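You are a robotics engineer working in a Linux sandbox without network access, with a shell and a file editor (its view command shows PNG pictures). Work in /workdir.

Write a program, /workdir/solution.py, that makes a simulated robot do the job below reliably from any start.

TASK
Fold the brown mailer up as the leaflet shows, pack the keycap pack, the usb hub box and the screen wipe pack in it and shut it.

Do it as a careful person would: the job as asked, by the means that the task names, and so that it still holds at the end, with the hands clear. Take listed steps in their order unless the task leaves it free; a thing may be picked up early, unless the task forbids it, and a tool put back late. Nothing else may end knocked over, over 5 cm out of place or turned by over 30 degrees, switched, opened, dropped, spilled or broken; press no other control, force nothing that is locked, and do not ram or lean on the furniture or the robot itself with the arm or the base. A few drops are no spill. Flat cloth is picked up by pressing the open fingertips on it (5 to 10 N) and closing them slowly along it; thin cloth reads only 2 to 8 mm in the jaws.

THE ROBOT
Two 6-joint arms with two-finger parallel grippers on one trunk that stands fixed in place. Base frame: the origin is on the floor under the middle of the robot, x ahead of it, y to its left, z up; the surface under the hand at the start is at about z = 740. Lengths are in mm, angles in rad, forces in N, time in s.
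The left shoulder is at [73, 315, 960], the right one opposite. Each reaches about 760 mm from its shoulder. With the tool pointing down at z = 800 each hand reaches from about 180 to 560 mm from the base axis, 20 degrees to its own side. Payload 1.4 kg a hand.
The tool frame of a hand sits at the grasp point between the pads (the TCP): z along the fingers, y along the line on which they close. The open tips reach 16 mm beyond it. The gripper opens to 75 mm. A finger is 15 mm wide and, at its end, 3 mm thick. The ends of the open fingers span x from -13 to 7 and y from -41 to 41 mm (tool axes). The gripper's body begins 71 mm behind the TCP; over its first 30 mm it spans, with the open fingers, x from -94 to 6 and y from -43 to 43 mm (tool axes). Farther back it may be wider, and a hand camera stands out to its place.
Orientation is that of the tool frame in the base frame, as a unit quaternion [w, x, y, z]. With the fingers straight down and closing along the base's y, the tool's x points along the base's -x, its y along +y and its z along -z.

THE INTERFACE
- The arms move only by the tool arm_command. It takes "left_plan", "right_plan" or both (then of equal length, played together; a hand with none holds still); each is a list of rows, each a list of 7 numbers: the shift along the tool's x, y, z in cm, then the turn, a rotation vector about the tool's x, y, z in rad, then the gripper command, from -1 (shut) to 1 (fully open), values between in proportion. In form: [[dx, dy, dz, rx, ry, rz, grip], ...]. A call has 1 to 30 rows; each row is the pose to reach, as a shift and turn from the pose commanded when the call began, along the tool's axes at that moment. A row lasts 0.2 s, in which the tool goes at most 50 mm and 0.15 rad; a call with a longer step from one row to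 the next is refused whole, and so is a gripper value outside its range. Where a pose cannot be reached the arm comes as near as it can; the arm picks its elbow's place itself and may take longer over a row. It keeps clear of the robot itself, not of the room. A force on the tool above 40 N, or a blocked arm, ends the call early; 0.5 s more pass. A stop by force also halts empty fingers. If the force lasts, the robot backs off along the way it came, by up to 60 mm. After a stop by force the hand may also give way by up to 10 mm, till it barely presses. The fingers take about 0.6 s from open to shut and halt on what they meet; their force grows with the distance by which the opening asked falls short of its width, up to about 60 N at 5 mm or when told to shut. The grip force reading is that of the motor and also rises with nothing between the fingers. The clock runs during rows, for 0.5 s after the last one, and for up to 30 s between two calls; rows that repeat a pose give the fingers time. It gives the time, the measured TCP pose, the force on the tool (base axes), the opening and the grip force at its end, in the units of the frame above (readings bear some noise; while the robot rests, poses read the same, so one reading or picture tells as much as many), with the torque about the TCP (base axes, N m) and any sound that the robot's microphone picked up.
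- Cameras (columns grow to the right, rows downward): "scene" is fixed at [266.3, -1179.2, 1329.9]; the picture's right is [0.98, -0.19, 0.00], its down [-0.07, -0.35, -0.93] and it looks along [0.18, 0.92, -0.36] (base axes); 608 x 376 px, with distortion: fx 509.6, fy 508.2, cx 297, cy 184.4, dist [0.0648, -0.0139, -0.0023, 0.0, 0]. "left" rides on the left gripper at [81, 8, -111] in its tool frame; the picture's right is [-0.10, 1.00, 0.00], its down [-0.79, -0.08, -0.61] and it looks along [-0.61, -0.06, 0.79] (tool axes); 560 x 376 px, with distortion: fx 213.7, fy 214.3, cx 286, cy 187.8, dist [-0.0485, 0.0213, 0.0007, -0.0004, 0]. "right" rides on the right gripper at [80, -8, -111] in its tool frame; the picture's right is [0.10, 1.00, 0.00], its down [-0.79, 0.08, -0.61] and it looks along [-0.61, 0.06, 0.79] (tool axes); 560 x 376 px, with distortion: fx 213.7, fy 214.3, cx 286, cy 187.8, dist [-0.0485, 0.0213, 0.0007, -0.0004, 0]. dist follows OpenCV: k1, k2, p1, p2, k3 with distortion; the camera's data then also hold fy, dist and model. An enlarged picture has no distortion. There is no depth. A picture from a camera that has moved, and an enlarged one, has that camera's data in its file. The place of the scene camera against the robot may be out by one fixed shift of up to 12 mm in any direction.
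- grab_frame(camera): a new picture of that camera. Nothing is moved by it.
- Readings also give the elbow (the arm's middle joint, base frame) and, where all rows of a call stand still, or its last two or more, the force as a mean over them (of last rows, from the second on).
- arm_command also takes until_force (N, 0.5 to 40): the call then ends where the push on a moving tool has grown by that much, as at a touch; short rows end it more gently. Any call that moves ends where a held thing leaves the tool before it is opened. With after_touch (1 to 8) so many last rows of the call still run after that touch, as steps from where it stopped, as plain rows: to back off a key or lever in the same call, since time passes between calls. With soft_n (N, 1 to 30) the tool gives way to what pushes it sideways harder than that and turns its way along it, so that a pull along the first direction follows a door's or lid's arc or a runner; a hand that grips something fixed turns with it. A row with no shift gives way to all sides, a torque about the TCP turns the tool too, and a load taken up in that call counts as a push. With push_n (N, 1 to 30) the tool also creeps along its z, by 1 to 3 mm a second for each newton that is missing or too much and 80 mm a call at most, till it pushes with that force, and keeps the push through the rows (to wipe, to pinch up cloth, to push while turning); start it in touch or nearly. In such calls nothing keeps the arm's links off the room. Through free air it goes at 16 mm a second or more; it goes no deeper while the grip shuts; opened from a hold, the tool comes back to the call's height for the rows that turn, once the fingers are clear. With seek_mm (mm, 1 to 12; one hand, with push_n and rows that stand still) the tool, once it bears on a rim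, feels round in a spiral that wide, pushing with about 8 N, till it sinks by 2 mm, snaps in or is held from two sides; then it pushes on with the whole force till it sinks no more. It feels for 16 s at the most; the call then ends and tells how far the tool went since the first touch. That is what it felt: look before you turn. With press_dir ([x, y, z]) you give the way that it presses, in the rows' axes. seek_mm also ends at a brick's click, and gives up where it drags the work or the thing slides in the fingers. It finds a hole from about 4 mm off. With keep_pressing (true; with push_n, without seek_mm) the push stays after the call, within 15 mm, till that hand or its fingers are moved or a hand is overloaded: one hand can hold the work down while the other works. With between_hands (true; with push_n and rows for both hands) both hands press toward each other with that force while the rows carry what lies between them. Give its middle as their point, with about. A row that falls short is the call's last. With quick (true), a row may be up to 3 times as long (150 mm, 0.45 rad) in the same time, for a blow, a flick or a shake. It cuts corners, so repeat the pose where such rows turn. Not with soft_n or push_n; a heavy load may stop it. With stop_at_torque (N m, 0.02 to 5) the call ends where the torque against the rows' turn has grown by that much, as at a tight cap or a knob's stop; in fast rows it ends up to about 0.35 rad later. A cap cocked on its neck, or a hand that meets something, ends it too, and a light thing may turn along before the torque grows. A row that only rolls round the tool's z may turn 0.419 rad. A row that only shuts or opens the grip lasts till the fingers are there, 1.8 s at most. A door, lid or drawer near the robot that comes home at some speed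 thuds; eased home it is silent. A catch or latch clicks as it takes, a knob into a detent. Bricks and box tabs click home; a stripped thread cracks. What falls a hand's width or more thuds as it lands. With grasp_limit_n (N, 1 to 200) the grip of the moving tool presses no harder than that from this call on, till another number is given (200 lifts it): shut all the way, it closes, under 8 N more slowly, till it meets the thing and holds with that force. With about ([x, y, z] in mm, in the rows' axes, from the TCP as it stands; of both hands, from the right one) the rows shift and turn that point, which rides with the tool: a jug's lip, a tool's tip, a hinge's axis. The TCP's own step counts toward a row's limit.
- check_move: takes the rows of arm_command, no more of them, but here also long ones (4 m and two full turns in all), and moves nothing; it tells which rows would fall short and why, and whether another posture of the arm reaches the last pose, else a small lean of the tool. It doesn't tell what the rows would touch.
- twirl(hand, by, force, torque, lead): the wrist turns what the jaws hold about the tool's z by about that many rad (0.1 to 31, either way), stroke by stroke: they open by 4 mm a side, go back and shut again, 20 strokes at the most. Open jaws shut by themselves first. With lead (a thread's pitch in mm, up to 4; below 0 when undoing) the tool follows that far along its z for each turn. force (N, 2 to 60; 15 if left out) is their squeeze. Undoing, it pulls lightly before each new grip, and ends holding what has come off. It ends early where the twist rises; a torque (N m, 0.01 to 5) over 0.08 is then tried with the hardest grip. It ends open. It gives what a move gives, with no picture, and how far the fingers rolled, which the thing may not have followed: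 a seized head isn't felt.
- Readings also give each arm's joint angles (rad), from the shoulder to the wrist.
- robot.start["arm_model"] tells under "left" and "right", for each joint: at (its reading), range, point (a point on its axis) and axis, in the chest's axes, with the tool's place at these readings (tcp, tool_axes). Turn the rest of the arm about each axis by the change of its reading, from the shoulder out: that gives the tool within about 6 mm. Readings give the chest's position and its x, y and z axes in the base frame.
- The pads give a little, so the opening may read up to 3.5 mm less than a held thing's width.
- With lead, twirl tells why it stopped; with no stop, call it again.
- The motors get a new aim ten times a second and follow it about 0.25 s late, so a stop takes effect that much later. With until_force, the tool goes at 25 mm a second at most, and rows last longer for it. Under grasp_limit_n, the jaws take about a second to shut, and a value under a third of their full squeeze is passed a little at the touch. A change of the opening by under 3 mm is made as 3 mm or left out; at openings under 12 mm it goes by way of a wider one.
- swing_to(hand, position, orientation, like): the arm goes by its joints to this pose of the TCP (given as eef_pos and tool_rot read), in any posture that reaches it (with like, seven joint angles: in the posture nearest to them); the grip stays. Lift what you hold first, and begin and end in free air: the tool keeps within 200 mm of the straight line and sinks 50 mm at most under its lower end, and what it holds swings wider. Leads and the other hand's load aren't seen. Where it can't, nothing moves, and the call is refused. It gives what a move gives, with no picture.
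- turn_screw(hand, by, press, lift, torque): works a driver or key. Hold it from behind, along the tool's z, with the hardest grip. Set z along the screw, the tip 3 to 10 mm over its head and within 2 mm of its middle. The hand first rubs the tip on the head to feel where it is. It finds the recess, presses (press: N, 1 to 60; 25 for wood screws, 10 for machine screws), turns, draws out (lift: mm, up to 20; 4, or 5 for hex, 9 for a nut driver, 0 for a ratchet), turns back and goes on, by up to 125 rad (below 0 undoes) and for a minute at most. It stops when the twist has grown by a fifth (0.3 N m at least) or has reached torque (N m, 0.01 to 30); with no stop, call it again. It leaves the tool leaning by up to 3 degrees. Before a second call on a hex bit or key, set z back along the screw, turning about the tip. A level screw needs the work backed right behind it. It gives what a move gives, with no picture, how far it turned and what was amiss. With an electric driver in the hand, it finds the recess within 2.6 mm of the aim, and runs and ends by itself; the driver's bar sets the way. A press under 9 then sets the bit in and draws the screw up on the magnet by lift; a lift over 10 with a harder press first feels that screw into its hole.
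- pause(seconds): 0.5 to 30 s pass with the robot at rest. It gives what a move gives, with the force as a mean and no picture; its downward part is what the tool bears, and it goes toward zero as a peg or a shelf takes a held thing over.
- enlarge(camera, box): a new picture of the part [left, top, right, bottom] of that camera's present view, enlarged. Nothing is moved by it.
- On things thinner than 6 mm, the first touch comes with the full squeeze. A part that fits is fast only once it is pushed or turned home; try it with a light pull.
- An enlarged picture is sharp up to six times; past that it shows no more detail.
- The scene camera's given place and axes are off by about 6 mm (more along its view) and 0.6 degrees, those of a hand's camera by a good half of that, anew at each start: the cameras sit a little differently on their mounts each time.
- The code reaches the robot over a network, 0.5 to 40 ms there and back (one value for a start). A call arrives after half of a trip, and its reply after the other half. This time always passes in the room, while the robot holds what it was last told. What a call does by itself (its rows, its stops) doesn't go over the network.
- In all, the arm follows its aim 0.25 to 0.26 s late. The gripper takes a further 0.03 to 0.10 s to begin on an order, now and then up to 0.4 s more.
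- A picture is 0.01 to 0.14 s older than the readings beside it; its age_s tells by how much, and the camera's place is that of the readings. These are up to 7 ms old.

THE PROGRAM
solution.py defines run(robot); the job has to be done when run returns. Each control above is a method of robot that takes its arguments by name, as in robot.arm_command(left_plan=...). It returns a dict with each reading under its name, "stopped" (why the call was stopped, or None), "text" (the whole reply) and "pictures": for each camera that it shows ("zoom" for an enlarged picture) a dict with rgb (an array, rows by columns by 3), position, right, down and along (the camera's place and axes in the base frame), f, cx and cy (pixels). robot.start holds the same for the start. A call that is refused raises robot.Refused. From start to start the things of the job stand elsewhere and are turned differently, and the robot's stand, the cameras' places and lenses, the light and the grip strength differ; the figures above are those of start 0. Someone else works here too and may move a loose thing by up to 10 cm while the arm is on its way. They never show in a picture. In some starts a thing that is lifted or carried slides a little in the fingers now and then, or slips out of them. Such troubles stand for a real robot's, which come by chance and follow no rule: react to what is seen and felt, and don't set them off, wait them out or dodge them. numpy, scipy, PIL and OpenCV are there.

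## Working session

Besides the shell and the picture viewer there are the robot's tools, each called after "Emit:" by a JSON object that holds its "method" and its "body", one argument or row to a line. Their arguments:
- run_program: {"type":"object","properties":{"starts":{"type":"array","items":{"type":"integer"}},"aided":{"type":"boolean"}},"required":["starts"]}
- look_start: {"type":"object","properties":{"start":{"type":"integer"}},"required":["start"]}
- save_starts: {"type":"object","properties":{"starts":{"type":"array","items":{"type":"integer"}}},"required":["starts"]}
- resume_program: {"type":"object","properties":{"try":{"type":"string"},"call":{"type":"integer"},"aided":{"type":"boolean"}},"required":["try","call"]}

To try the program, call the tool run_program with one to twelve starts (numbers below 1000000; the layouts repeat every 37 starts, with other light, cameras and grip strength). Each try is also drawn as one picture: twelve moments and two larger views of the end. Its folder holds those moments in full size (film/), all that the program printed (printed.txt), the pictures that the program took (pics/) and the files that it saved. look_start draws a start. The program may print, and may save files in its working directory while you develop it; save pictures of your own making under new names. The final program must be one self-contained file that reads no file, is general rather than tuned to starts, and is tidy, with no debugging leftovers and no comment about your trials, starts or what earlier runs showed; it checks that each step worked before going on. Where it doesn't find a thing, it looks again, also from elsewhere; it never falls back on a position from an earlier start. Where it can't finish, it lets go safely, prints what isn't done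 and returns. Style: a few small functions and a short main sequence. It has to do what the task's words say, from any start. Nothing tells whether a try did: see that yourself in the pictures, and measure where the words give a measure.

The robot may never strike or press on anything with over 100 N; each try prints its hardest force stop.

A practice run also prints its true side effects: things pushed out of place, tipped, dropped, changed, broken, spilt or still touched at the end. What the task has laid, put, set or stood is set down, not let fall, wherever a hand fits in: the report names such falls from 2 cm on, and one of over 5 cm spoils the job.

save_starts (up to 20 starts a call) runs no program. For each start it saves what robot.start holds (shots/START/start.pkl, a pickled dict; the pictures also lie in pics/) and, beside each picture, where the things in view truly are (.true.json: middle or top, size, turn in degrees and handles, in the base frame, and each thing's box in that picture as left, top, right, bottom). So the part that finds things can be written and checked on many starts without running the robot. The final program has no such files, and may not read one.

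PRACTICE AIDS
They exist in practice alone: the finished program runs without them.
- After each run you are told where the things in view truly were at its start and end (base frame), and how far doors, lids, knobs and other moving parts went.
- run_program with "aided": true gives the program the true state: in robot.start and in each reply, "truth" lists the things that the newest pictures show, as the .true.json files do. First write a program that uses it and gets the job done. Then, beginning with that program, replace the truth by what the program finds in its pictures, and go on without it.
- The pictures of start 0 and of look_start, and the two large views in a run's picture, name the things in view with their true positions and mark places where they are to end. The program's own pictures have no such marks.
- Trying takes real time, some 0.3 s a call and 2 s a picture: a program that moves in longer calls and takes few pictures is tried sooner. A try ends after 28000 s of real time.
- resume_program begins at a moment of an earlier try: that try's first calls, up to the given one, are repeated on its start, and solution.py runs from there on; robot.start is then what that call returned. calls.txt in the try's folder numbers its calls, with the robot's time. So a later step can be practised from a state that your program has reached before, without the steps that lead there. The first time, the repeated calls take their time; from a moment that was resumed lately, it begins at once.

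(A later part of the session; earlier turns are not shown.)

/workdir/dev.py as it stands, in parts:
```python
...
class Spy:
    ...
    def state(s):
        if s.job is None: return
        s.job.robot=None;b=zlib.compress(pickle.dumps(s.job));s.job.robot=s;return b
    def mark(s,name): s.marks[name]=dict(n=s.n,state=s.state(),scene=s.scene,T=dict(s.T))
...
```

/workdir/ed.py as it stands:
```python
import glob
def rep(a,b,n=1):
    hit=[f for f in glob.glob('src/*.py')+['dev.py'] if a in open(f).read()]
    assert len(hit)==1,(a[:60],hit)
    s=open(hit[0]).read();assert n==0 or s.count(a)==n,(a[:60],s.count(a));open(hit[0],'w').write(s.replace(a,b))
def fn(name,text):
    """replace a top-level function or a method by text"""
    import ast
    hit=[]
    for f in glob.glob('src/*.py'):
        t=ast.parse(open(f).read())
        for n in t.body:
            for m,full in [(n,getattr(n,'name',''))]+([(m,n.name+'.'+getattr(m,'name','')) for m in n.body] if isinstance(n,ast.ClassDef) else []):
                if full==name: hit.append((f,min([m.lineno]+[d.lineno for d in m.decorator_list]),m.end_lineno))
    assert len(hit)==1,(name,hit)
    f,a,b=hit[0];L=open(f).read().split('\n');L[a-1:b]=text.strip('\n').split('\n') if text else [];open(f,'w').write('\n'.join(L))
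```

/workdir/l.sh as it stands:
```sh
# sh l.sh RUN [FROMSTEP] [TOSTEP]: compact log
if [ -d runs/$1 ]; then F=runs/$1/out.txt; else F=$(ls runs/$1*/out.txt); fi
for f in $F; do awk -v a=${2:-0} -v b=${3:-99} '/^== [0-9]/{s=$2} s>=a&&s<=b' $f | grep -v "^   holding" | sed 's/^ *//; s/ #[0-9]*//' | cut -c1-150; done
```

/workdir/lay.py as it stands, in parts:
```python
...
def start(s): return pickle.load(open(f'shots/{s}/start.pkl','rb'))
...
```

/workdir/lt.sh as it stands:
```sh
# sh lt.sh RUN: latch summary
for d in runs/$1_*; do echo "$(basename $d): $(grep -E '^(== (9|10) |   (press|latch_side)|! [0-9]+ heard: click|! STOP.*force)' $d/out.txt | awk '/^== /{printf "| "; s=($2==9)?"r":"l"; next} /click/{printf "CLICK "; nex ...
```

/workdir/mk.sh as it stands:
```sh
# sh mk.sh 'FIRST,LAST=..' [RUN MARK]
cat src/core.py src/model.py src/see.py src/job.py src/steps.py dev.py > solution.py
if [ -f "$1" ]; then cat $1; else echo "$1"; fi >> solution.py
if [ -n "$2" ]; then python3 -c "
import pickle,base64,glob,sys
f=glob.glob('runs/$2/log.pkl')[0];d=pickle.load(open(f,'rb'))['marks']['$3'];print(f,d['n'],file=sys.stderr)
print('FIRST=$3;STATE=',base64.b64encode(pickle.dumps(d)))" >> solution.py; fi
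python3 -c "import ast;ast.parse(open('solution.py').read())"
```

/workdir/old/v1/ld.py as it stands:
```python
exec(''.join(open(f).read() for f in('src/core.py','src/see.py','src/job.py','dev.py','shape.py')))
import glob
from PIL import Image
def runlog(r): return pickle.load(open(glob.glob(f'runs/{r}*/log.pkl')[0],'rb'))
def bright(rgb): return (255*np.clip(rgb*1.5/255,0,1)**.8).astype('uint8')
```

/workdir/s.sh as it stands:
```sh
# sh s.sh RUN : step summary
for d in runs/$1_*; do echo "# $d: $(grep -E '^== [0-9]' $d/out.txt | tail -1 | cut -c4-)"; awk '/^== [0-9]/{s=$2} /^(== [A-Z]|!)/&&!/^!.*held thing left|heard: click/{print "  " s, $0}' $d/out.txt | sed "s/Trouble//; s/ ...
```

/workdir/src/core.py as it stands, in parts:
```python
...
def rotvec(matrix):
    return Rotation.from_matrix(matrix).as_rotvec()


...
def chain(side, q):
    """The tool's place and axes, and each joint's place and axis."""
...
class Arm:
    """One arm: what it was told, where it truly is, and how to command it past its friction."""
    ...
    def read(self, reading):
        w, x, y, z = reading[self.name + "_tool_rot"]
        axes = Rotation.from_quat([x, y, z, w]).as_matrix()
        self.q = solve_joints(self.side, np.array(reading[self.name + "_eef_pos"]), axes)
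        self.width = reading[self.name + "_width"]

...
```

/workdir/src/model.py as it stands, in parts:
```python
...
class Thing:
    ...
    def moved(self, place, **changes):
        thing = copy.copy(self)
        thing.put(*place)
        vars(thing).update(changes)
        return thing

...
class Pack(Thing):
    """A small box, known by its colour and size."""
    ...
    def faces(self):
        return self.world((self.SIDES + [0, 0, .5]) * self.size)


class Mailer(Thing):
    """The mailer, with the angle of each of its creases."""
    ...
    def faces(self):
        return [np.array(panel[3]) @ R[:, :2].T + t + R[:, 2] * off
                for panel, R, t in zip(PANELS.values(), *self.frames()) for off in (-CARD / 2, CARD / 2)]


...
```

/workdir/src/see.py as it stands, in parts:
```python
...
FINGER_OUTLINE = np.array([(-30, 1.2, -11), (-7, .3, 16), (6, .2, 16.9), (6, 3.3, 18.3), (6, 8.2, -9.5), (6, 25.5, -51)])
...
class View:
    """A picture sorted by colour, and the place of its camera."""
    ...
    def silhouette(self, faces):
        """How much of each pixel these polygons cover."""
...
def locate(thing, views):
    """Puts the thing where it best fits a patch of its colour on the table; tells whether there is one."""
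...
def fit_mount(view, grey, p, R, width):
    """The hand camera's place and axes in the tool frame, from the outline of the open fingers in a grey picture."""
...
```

```bash
cd /workdir; sh s.sh 109; for s in 2004 1999; do echo "--- $s"; cat runs/109_start$s/printed.txt | tail -20; ls -la runs/109_start$s | head -12; tail -4 runs/109_start$s/out.txt; tail -3 runs/109_start$s/calls.txt; done; df -h . /tmp | cat; free -m; du -sh runs
```

```text
# runs/109_start1118: 16 shut the lid call 570 t=1113
 1   16 END call 605 t=1209
# runs/109_start1999: 10 roll the side walls in call 424 t=826
 1   4 RETRY (the lid did not come off the table) [raise_back:1090]
# runs/109_start2004: 13 pack the usb hub box call 503 t=981
# runs/109_start2009: 16 shut the lid call 646 t=1235
 1   2 RETRY (stopped in row 5 (left hand): the held thing left the tool; the commanded pose is now the measured one) [make_room:978]
 1   16 END call 681 t=1328
# runs/109_start2011: 16 shut the lid call 609 t=1168
# runs/109_start2029: 16 shut the lid call 610 t=1155
 1   16 END call 645 t=1220
--- 2004
total 1472
drwxr-xr-x   4 agent agent    4096 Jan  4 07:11 .
drwxr-xr-x 187 agent agent    4096 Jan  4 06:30 ..
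-rw-r--r--   1 agent agent   12202 Jan  1  1970 calls.txt
drwxr-xr-x   2 agent agent    4096 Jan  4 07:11 film
-rw-r--r--   1 agent agent 1365883 Jan  1  1970 film.png
-rw-r--r--   1 agent agent   18666 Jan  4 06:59 out.txt
drwxr-xr-x   2 agent agent    4096 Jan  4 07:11 pics
-rw-r--r--   1 agent agent       0 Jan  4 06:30 printed.txt
-rw-r--r--   1 agent agent   83253 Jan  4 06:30 solution.py
   put_in #534 L[3 7 22]e[-1 0 0]w39 scr[8 -43 11]3/0 usb[0 4 25]-0/16
   release #535 L[4 6 23]e[0 -1 1]w46 scr[9 -47 11]4/0 usb[-1 3 12]1/0
   put_in #536 L[-56 2 120]e[0 -1 -5]w46
   holding #537 L[-57 3 120]e[-1 -1 -4]w46 R[-5 -88 124]e[5 4 4]w0 B=91 usb[-1 4 12]1/0
540 1039.1 s grab_frame
541 1070.6 s pause
542 1086.5 s grab_frame
--- 1999
total 1356
drwxr-xr-x   4 agent agent    4096 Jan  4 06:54 .
drwxr-xr-x 187 agent agent    4096 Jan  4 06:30 ..
-rw-r--r--   1 agent agent   10188 Jan  1  1970 calls.txt
drwxr-xr-x   2 agent agent    4096 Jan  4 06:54 film
-rw-r--r--   1 agent agent 1256686 Jan  1  1970 film.png
-rw-r--r--   1 agent agent   15318 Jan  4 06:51 out.txt
drwxr-xr-x   2 agent agent    4096 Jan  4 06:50 pics
-rw-r--r--   1 agent agent       0 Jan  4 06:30 printed.txt
-rw-r--r--   1 agent agent   83253 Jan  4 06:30 solution.py
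   raise_side #452 L[1 177 80]e[6 -5 2]w0 li=5 lo=43 lt=6
   roll_side #453 L[-6 120 76]e[-8 7 -9]w75 lbe=90 lfe=90 li=11 lo=90 lt=17
! STOPPED 454 stopped in row 24 (left hand): the held thing left the tool; the commanded pose is now the measured one
   roll_side #455 L[11 88 18]e[0 0 2]w14 R[-60 -50 40]e[-6 1 -3]w2f26 M[3 0 0] F=91 li=104 lt=71
454 888.6 s arm_command
455 889.8 s arm_command
456 894.2 s arm_command
Filesystem      Size  Used Avail Use% Mounted on
/dev/vda        252G  8.3G   73G  11% /
/dev/vda        252G  8.3G   73G  11% /
               total        used        free      shared  buff/cache   available
Mem:            3984         334        3615          13         268        3650
Swap:              0           0           0
6.5G	runs
```

```bash
cd /workdir; rm runs/109_*/log.pkl; cat > e.py <<'EOF'
from ed import *
rep("        s.job.robot=None;b=zlib.compress(pickle.dumps(s.job));s.job.robot=s;return b",
"""        keep=[a.greys for a in s.job.arms]
        for a in s.job.arms: a.greys=[None]*6
        s.job.robot=None;b=zlib.compress(pickle.dumps(s.job));s.job.robot=s
        for a,g in zip(s.job.arms,keep): a.greys=g
        return b""")
EOF
python3 e.py; sh mk.sh 'LAST=16'; sh lt.sh 109; for s in 1118 2009 2011; do sh l.sh 109_start$s 0 0 | grep -v locate | tail -3; sh l.sh 109_start$s 16 16 | tail -4; done
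```

```text
109_start1118: | 71/173.2 77/180.3 CLICK 86/179.3 87/179.3 91/180.3 91/180.1 90/179.4 | 71/174.3 75/180.2 CLICK 90/180.4 90/180.4 91/180.4 91/180.4 90/179.4 
109_start1999: | 72/173.0 76/180.2 CLICK 90/180.3 90/180.3 90/180.3 90/180.0 90/179.4 | 
109_start2004: | 71/174.4 71/180.1 CLICK 84/179.3 86/179.4 91/180.3 90/180.1 90/179.4 | 71/173.1 74/180.2 CLICK 90/180.2 90/180.2 91/180.5 91/180.4 90/179.4 
109_start2009: | 71/176.0 74/180.2 CLICK 89/179.5 91/179.9 91/180.0 91/180.0 90/179.3 | 70/174.6 78/180.3 CLICK 90/180.4 91/180.4 91/180.4 91/180.4 90/179.4 
109_start2011: | 72/173.8 71/180.1 CLICK 91/180.4 91/180.4 91/180.4 91/180.4 91/179.4 | CLICK 90/179.5 91/180.5 91/179.4 91/179.4 91/179.5 91/179.5 91/179.3 
109_start2029: | 71/175.8 69/178.2 70/178.2 70/178.1 CLICK 84/180.4 87/180.4 90/180.4 90/180.4 90/180.4 91/180.5 90/179.4 | 71/173.3 75/180.3 CLICK 91/179.4 91/179.4 91/179.4 90/179.3 91/179.4 
learn 10 0.25 [318.7  45.7  10.5]
look 0 [319 46 10] a=0.99 err[-9.7 -2.4 0. ]
sites [321 46 10] [390 0 0] edge 200.0
shut L[-28 16 110]e[2 1 1]w46
shut L[-18 181 130]e[2 1 0]w46
look 0 [393 2 0] a=0.97 err[-0.5 0.1 -0.2] Lid=91(92) T=90(88)
== END call 605 t=1209
learn 10 0.31 [356.3 124.7 -25.6]
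look 0 [355 124 -26] a=0.99 err[-11.5 3.9 0.3]
sites [349 124 0] [390 0 0] edge 232.0
shut L[-32 17 106]e[-2 2 -3]w46
shut L[-22 180 129]e[-2 0 -1]w46
look 0 [388 1 0] a=0.97 err[0.8 0.3 0.3] F=90(89) Lid=91(92) T=90(88)
== END call 681 t=1328
learn 10 0.43 [249.6 144.7 -18.2]
look 0 [250 142 -18] a=0.97 err[-2.1 -0.2 0.6]
sites [292 130 0] [390 0 0] edge 200.0
== 16 shut the lid call 609 t=1168
look 0 [394 -1 0] a=0.96 err[-0.4 1.6 -0.7] B=90(91) Lid=-15(-14) T=65(62)
```

View /workdir/runs/109_start2009/film.png

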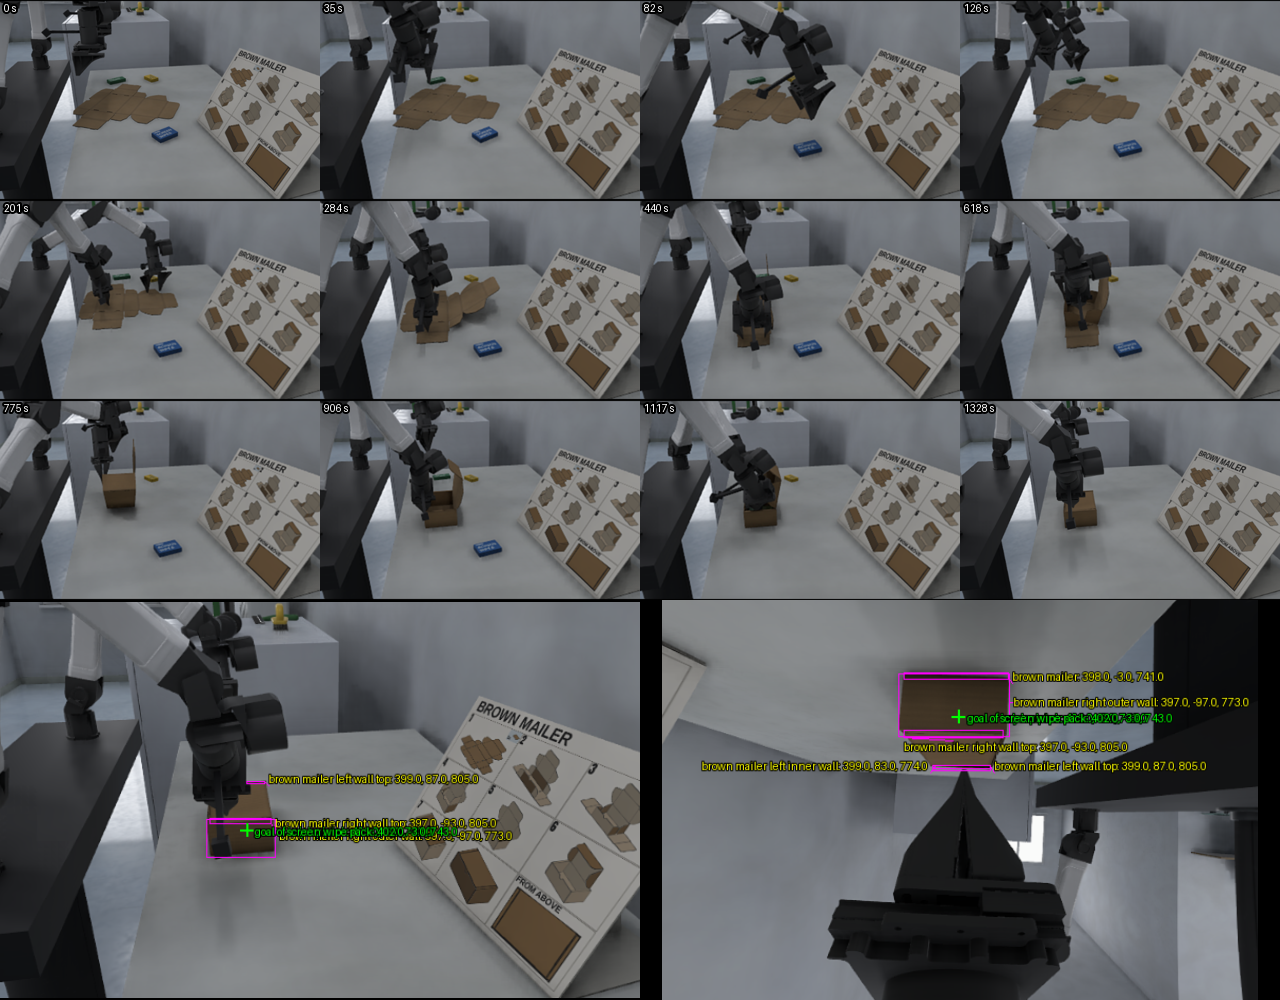

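Emit:
{"method": "save_starts", "body": {
  "starts": [3000,3001,3002,3003,3004,3005,3006,3007,3008,3009,3010,3011,3012,3013,3014,3015,3016,3017,3018,3019]
}}

```text
shots/3000: start.pkl, pics/000_scene.true.json, pics/000_right.true.json, pics/000_left.true.json
shots/3001: start.pkl, pics/000_scene.true.json, pics/000_right.true.json, pics/000_left.true.json
shots/3002: start.pkl, pics/000_scene.true.json, pics/000_right.true.json, pics/000_left.true.json
shots/3003: start.pkl, pics/000_scene.true.json, pics/000_right.true.json, pics/000_left.true.json
shots/3004: start.pkl, pics/000_scene.true.json, pics/000_right.true.json, pics/000_left.true.json
shots/3005: start.pkl, pics/000_scene.true.json, pics/000_right.true.json, pics/000_left.true.json
shots/3006: start.pkl, pics/000_scene.true.json, pics/000_right.true.json, pics/000_left.true.json
shots/3007: start.pkl, pics/000_scene.true.json, pics/000_right.true.json, pics/000_left.true.json
shots/3008: start.pkl, pics/000_scene.true.json, pics/000_right.true.json, pics/000_left.true.json
shots/3009: start.pkl, pics/000_scene.true.json, pics/000_right.true.json, pics/000_left.true.json
shots/3010: start.pkl, pics/000_scene.true.json, pics/000_right.true.json, pics/000_left.true.json
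shots/3011: start.pkl, pics/000_scene.true.json, pics/000_right.true.json, pics/000_left.true.json
shots/3012: start.pkl, pics/000_scene.true.json, pics/000_right.true.json, pics/000_left.true.json
shots/3013: start.pkl, pics/000_scene.true.json, pics/000_right.true.json, pics/000_left.true.json
shots/3014: start.pkl, pics/000_scene.true.json, pics/000_right.true.json, pics/000_left.true.json
shots/3015: start.pkl, pics/000_scene.true.json, pics/000_right.true.json, pics/000_left.true.json
shots/3016: start.pkl, pics/000_scene.true.json, pics/000_right.true.json, pics/000_left.true.json
shots/3017: start.pkl, pics/000_scene.true.json, pics/000_right.true.json, pics/000_left.true.json
shots/3018: start.pkl, pics/000_scene.true.json, pics/000_right.true.json, pics/000_left.true.json
shots/3019: start.pkl, pics/000_scene.true.json, pics/000_right.true.json, pics/000_left.true.json
```

```bash
cd /workdir; cat > y7.py <<'EOF'
exec(open('ld.py').read())
import json
for d in sorted(glob.glob('shots/*'),key=lambda d:int(d[6:])):
    if int(d[6:])<int(sys.argv[1]): continue
    s=pickle.load(open(d+'/start.pkl','rb'));o=d[6:]
    for side in (1,-1):
        a=Arm(side,s);v=View(s['pictures'][a.name]);p,R=chain(side,a.q)[:2];e,ax=fit_mount(v,v.grey,p,R,a.width)
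        w=copy.copy(v);w.eye,w.axes=e,ax
        sil=w.silhouette([(FINGER_OUTLINE+[0,a.width/2,0])*[1,k,1] for k in(1,-1)])>.9
        o+=f" |{np.linalg.norm(e-R.T@(v.eye-p)):.0f}mm {np.linalg.norm(rotvec(ax@(R.T@v.axes).T))*1000:.0f}mr in{v.masks['robot'][sil].mean():.2f}"
        for t in json.load(open(f'{d}/pics/000_{a.name}.true.json')) if 0 else []: pass
        for th in [Mailer(),Pack("screen wipe pack", "blue", 75, 50, 16), Pack("usb hub box", "green", 90, 40, 18),Pack("keycap pack", "yellow", 70, 45, 18)]:
            T=json.load(open(f'{d}/pics/000_{a.name}.true.json'));T=T if isinstance(T,list) else T['things']
            t=[x for x in T if x['name']==th.name]
            if not t: continue
            sl=v.silhouette(th.moved((*t[0]['centre'][:2],t[0]['yaw'])).faces());bx=t[0].get('box')
            if bx and 5<bx[0] and bx[2]<555 and bx[1]>5 and v.masks['robot'][int(bx[1]):int(bx[3]),int(bx[0]):int(bx[2])].mean()<.1: o+=' '+th.colour[0]+('+' if locate(th,[v]) else '-MISS')
    print(o,flush=True)
EOF
python3 y7.py 3000
```

```text
3000 |3mm 4mr in1.00 y+ |9mm 9mr in1.00
3001 |6mm 8mr in1.00 |8mm 9mr in1.00
3002 |5mm 10mr in1.00 y+ |4mm 6mr in1.00
3003 |5mm 2mr in1.00 |2mm 8mr in1.00 y+
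3004 |7mm 1mr in1.00 y+ |3mm 6mr in1.00
3005 |2mm 6mr in1.00 y+ |4mm 9mr in1.00
3006 |5mm 6mr in1.00 |4mm 9mr in1.00
3007 |13mm 6mr in1.00 y+ |4mm 2mr in1.00 b+
3008 |2mm 7mr in1.00 y+ |4mm 2mr in1.00 y+
3009 |3mm 13mr in1.00 y+ |3mm 8mr in1.00
3010 |9mm 11mr in1.00 y+ |9mm 8mr in1.00
3011 |7mm 1mr in1.00 y+ |1mm 4mr in1.00 y+
3012 |5mm 8mr in1.00 y+ |7mm 4mr in1.00
3013 |9mm 6mr in1.00 |3mm 16mr in1.00
3014 |4mm 7mr in1.00 |5mm 8mr in1.00 b+
3015 |5mm 4mr in1.00 y+ |2mm 6mr in1.00
3016 |5mm 6mr in1.00 y+ |3mm 4mr in1.00 b+
3017 |4mm 6mr in1.00 |3mm 4mr in1.00 b+
3018 |6mm 6mr in1.00 |5mm 5mr in1.00
3019 |4mm 6mr in1.00 b+ g+ y+ |7mm 7mr in1.00 b+
```

```bash
cd /workdir; for d in runs/{099,100,102,106,109}_*; do echo "$(basename $d) $(awk '/^== [0-9]/{s=$2} s==4' $d/out.txt | grep -E '^   pry' | head -5 | sed 's/   pry #[0-9]* //; s/R\[[^ ]* [^ ]* [^ ]* [^ ]* [^ ]*//; s/w6[0-9]//' | tail -4| tr '\n' '|')"; done | cut -c1-190
```

```text
099_start10 L[195 91 5]e[1 1 0]f9|L[186 86 6]e[0 -1 0] |L[185 85 6]e[-1 -1 1] |L[106 88 84]e[-29 2 -25] B=3|
099_start11 L[194 91 6]e[0 1 0]f10 |L[187 88 7]e[1 1 2] |L[187 87 7]e[0 1 1]|L[132 88 108]e[-3 2 -1] B=39 lw=12 Lid=13|
099_start12 L[195 94 6]e[0 4 0]f10 M[-2 1 0]|L[187 89 7]e[0 2 1]|L[186 89 6]e[0 2 1]|L[133 88 108]e[-3 2 -2] B=39 lw=9 Lid=13|
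099_start16 L[195 91 7]e[1 1 1]f10|L[186 87 7]e[0 1 1]|L[185 87 7]e[-1 1 1]|L[133 87 108]e[-3 1 -1] B=39 lw=9 Lid=13|
099_start5 L[192 91 6]e[-2 1 1]f9|L[188 89 6]e[1 2 0]|L[187 89 6]e[1 2 0]|L[134 88 108]e[-1 2 -1]  B=39 lw=9 Lid=13|
099_start7 L[192 91 5]e[-2 1 -1]f9|L[185 90 5]e[-1 3 -1]|L[184 90 4]e[-3 3 -2]|L[132 89 108]e[-4 2 -2] B=40 lw=8 Lid=13|
099_start8 L[194 92 7]e[-1 2 1]f8|L[188 89 7]e[2 3 1]|L[187 89 7]e[0 3 1]|L[134 89 109]e[-2 2 -1] B=40 lw=8 Lid=13|
099_start9 L[194 92 4]e[0 3 -2]|L[185 87 5]e[-1 0 -1]|L[184 87 5]e[-2 0 -1]|L[132 86 106]e[-4 0 -4] B=39 lw=8 Lid=13|
100_start18 L[193 89 5]e[-1 -1 -1]|L[185 87 6]e[-1 0 0]|L[185 86 6]e[-1 0 0]|L[133 87 106]e[-3 1 -4] B=38 lw=10 Lid=14|
100_start19 L[195 90 6]e[1 1 0]f9 |L[185 88 5]e[-1 1 -1] |L[184 87 5]e[-2 1 -1]|L[134 87 108]e[-2 1 -2] B=39 lw=6 Lid=13|
100_start21 L[193 94 8]e[-1 4 2]f10|L[184 90 6]e[-2 3 0] |L[183 90 6]e[-3 3 0] |L[131 90 107]e[-5 3 -2] B=39 lw=9 Lid=13|
100_start23 L[192 91 6]e[-2 2 0]f11 |L[186 89 7]e[-1 2 1] |L[183 88 7]e[-3 1 1]|L[131 88 106]e[-4 1 -4] B=39 lw=9 Lid=13|
100_start24 L[193 92 7]e[-1 2 1]f10|L[185 89 7]e[-1 2 1]|L[185 88 6]e[-2 2 1]|L[133 90 107]e[-2 3 -3] B=38 lw=9 Lid=13|
100_start29 L[192 92 5]e[-2 2 -1]|L[185 87 6]e[-1 1 0]|L[185 87 5]e[-2 0 0]|L[132 87 107]e[-3 1 -3] B=39 lw=8 Lid=13|
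100_start5 L[192 91 7]e[-2 2 1]f9|L[188 89 7]e[1 3 1]|L[187 89 6]e[1 3 1]|L[135 89 107]e[-1 2 -3] B=39 lw=9 Lid=13|
100_start9 L[195 92 4]e[0 3 -2] |L[187 88 4]e[0 1 -2] |L[186 88 3]e[0 1 -2]|L[134 87 106]e[-2 1 -4] B=39 lw=8 Lid=13|
102_start13 L[194 90 7]e[0 0 1]|L[184 88 6]e[-2 2 1]|L[184 88 6]e[-3 2 0]|L[130 90 108]e[-5 3 -2]  B=39 lw=12 Lid=13|
102_start23 L[193 92 6]e[-1 2 0]f8|L[185 88 7]e[-1 1 1]|L[184 88 7]e[-3 1 1]|L[132 88 107]e[-4 1 -3] B=39 lw=9 Lid=13|
102_start30 L[194 94 5]e[0 5 -1]|L[184 88 5]e[-3 2 -1]|L[183 88 5]e[-3 1 -1]|L[131 88 106]e[-5 2 -4] B=39 lw=9 Lid=13|
102_start31 L[194 90 8]e[0 0 2]|L[184 85 8]e[-3 -1 2]|L[182 85 8]e[-4 -1 2]|L[130 87 108]e[-6 0 -2] B=38 lw=10 Lid=13|
102_start32 L[193 90 5]e[-1 0 -1]f8|L[185 86 5]e[-1 0 -1]|L[184 86 5]e[-2 -1 -1]|L[133 87 107]e[-3 0 -3] B=39 lw=7 Lid=13|
102_start33 L[193 90 6]e[-1 0 0]|L[184 87 7]e[-2 0 1] M[1 -3 1]|L[183 87 6]e[-3 0 0]|L[131 88 107]e[-5 1 -2] B=39 lw=11 Lid=13|
102_start34 L[193 92 6]e[-2 2 0]f8|L[185 87 6]e[-1 1 0]|L[185 87 6]e[-2 0 0]|L[132 88 107]e[-4 1 -3] B=39 lw=8 Lid=13|
102_start36 L[193 93 5]e[-1 3 0]f10 |L[185 88 6]e[-1 1 0] |L[184 88 6]e[-2 1 0]|L[98 86 79]e[-38 0 -31] B=3|
106_start1 L[192 90 5]e[-2 0 -1]f10|L[185 88 7]e[-1 1 1]|L[185 87 7]e[-2 1 1]|L[132 88 106]e[-4 1 -3] B=39 lw=9 Lid=13|
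106_start15 L[195 90 10]e[0 1 4]f12|L[182 87 8]e[-4 1 3]|L[182 87 7]e[-5 1 1]|L[129 87 110]e[-7 0 0]  B=41 lw=8 Lid=13|
106_start17 L[191 92 5]e[-3 2 -1]f11|L[186 88 6]e[-1 2 0] |L[185 88 6]e[-1 1 0] |L[132 88 106]e[-3 1 -3] B=39 lw=8 Lid=13|
106_start2 L[194 92 6]e[0 2 0]f9|L[185 87 6]e[-1 1 0]|L[183 87 6]e[-3 0 0]|L[132 86 107]e[-4 -1 -3] B=39 lw=7 Lid=13|
106_start26 L[192 90 8]e[-2 0 2]f10|L[184 88 8]e[-2 1 2]|   pry #74|L[92 87 80]e[-43 0 -29] B=8 Lid=-2|
106_start27 L[192 90 6]e[-2 1 0]f9|L[185 88 6]e[-1 1 0]|L[184 88 6]e[-2 1 0]|L[134 88 107]e[-2 1 -3]  B=38 lw=8 Lid=13|
106_start28 L[195 91 10]e[1 1 4]f11 |L[182 85 10]e[-4 -1 4]|L[181 85 8]e[-5 -1 2]|L[130 85 111]e[-6 -2 2] B=41 lw=6 Lid=13|
106_start35 L[193 93 6]e[-1 3 0] |L[185 89 6]e[-1 2 0]|L[184 89 6]e[-3 2 0]|L[132 88 107]e[-4 2 -3] B=39 lw=7 Lid=13|
109_start1118 L[193 93 6]e[-2 4 0]f8|L[186 89 6]e[-1 2 0] |L[184 89 6]e[-2 2 0]|L[132 89 107]e[-3 2 -3] B=39 lw=9 Lid=13|
109_start1999 L[192 89 5]e[-2 -1 -1]f8|L[188 87 5]e[2 1 -1]|L[187 87 5]e[1 0 -1]|L[95 88 74]e[-41 1 -36] B=7 Lid=-2|
109_start2004 L[193 91 6]e[-1 2 0]f10|L[184 88 7]e[-2 1 1] |L[184 88 6]e[-2 1 0]|L[132 88 107]e[-4 1 -2] B=39 lw=9 Lid=13|
109_start2009 L[195 90 5]e[1 1 -1]f8 |L[187 88 6]e[1 1 1] |L[185 87 6]e[-1 0 0]|L[134 87 107]e[-2 1 -3] B=38 lw=8 Lid=13|
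109_start2011 L[193 91 7]e[-1 2 1]f8|L[184 89 7]e[-2 2 1]|L[184 89 6]e[-3 2 0]|L[131 89 107]e[-4 2 -2]  B=39 lw=9 Lid=13|
109_start2029 L[193 91 6]e[-1 1 0]|L[184 87 6]e[-2 0 0]|L[183 87 5]e[-3 0 -1]|L[132 87 108]e[-4 1 -2] B=39 lw=8 Lid=13|
```

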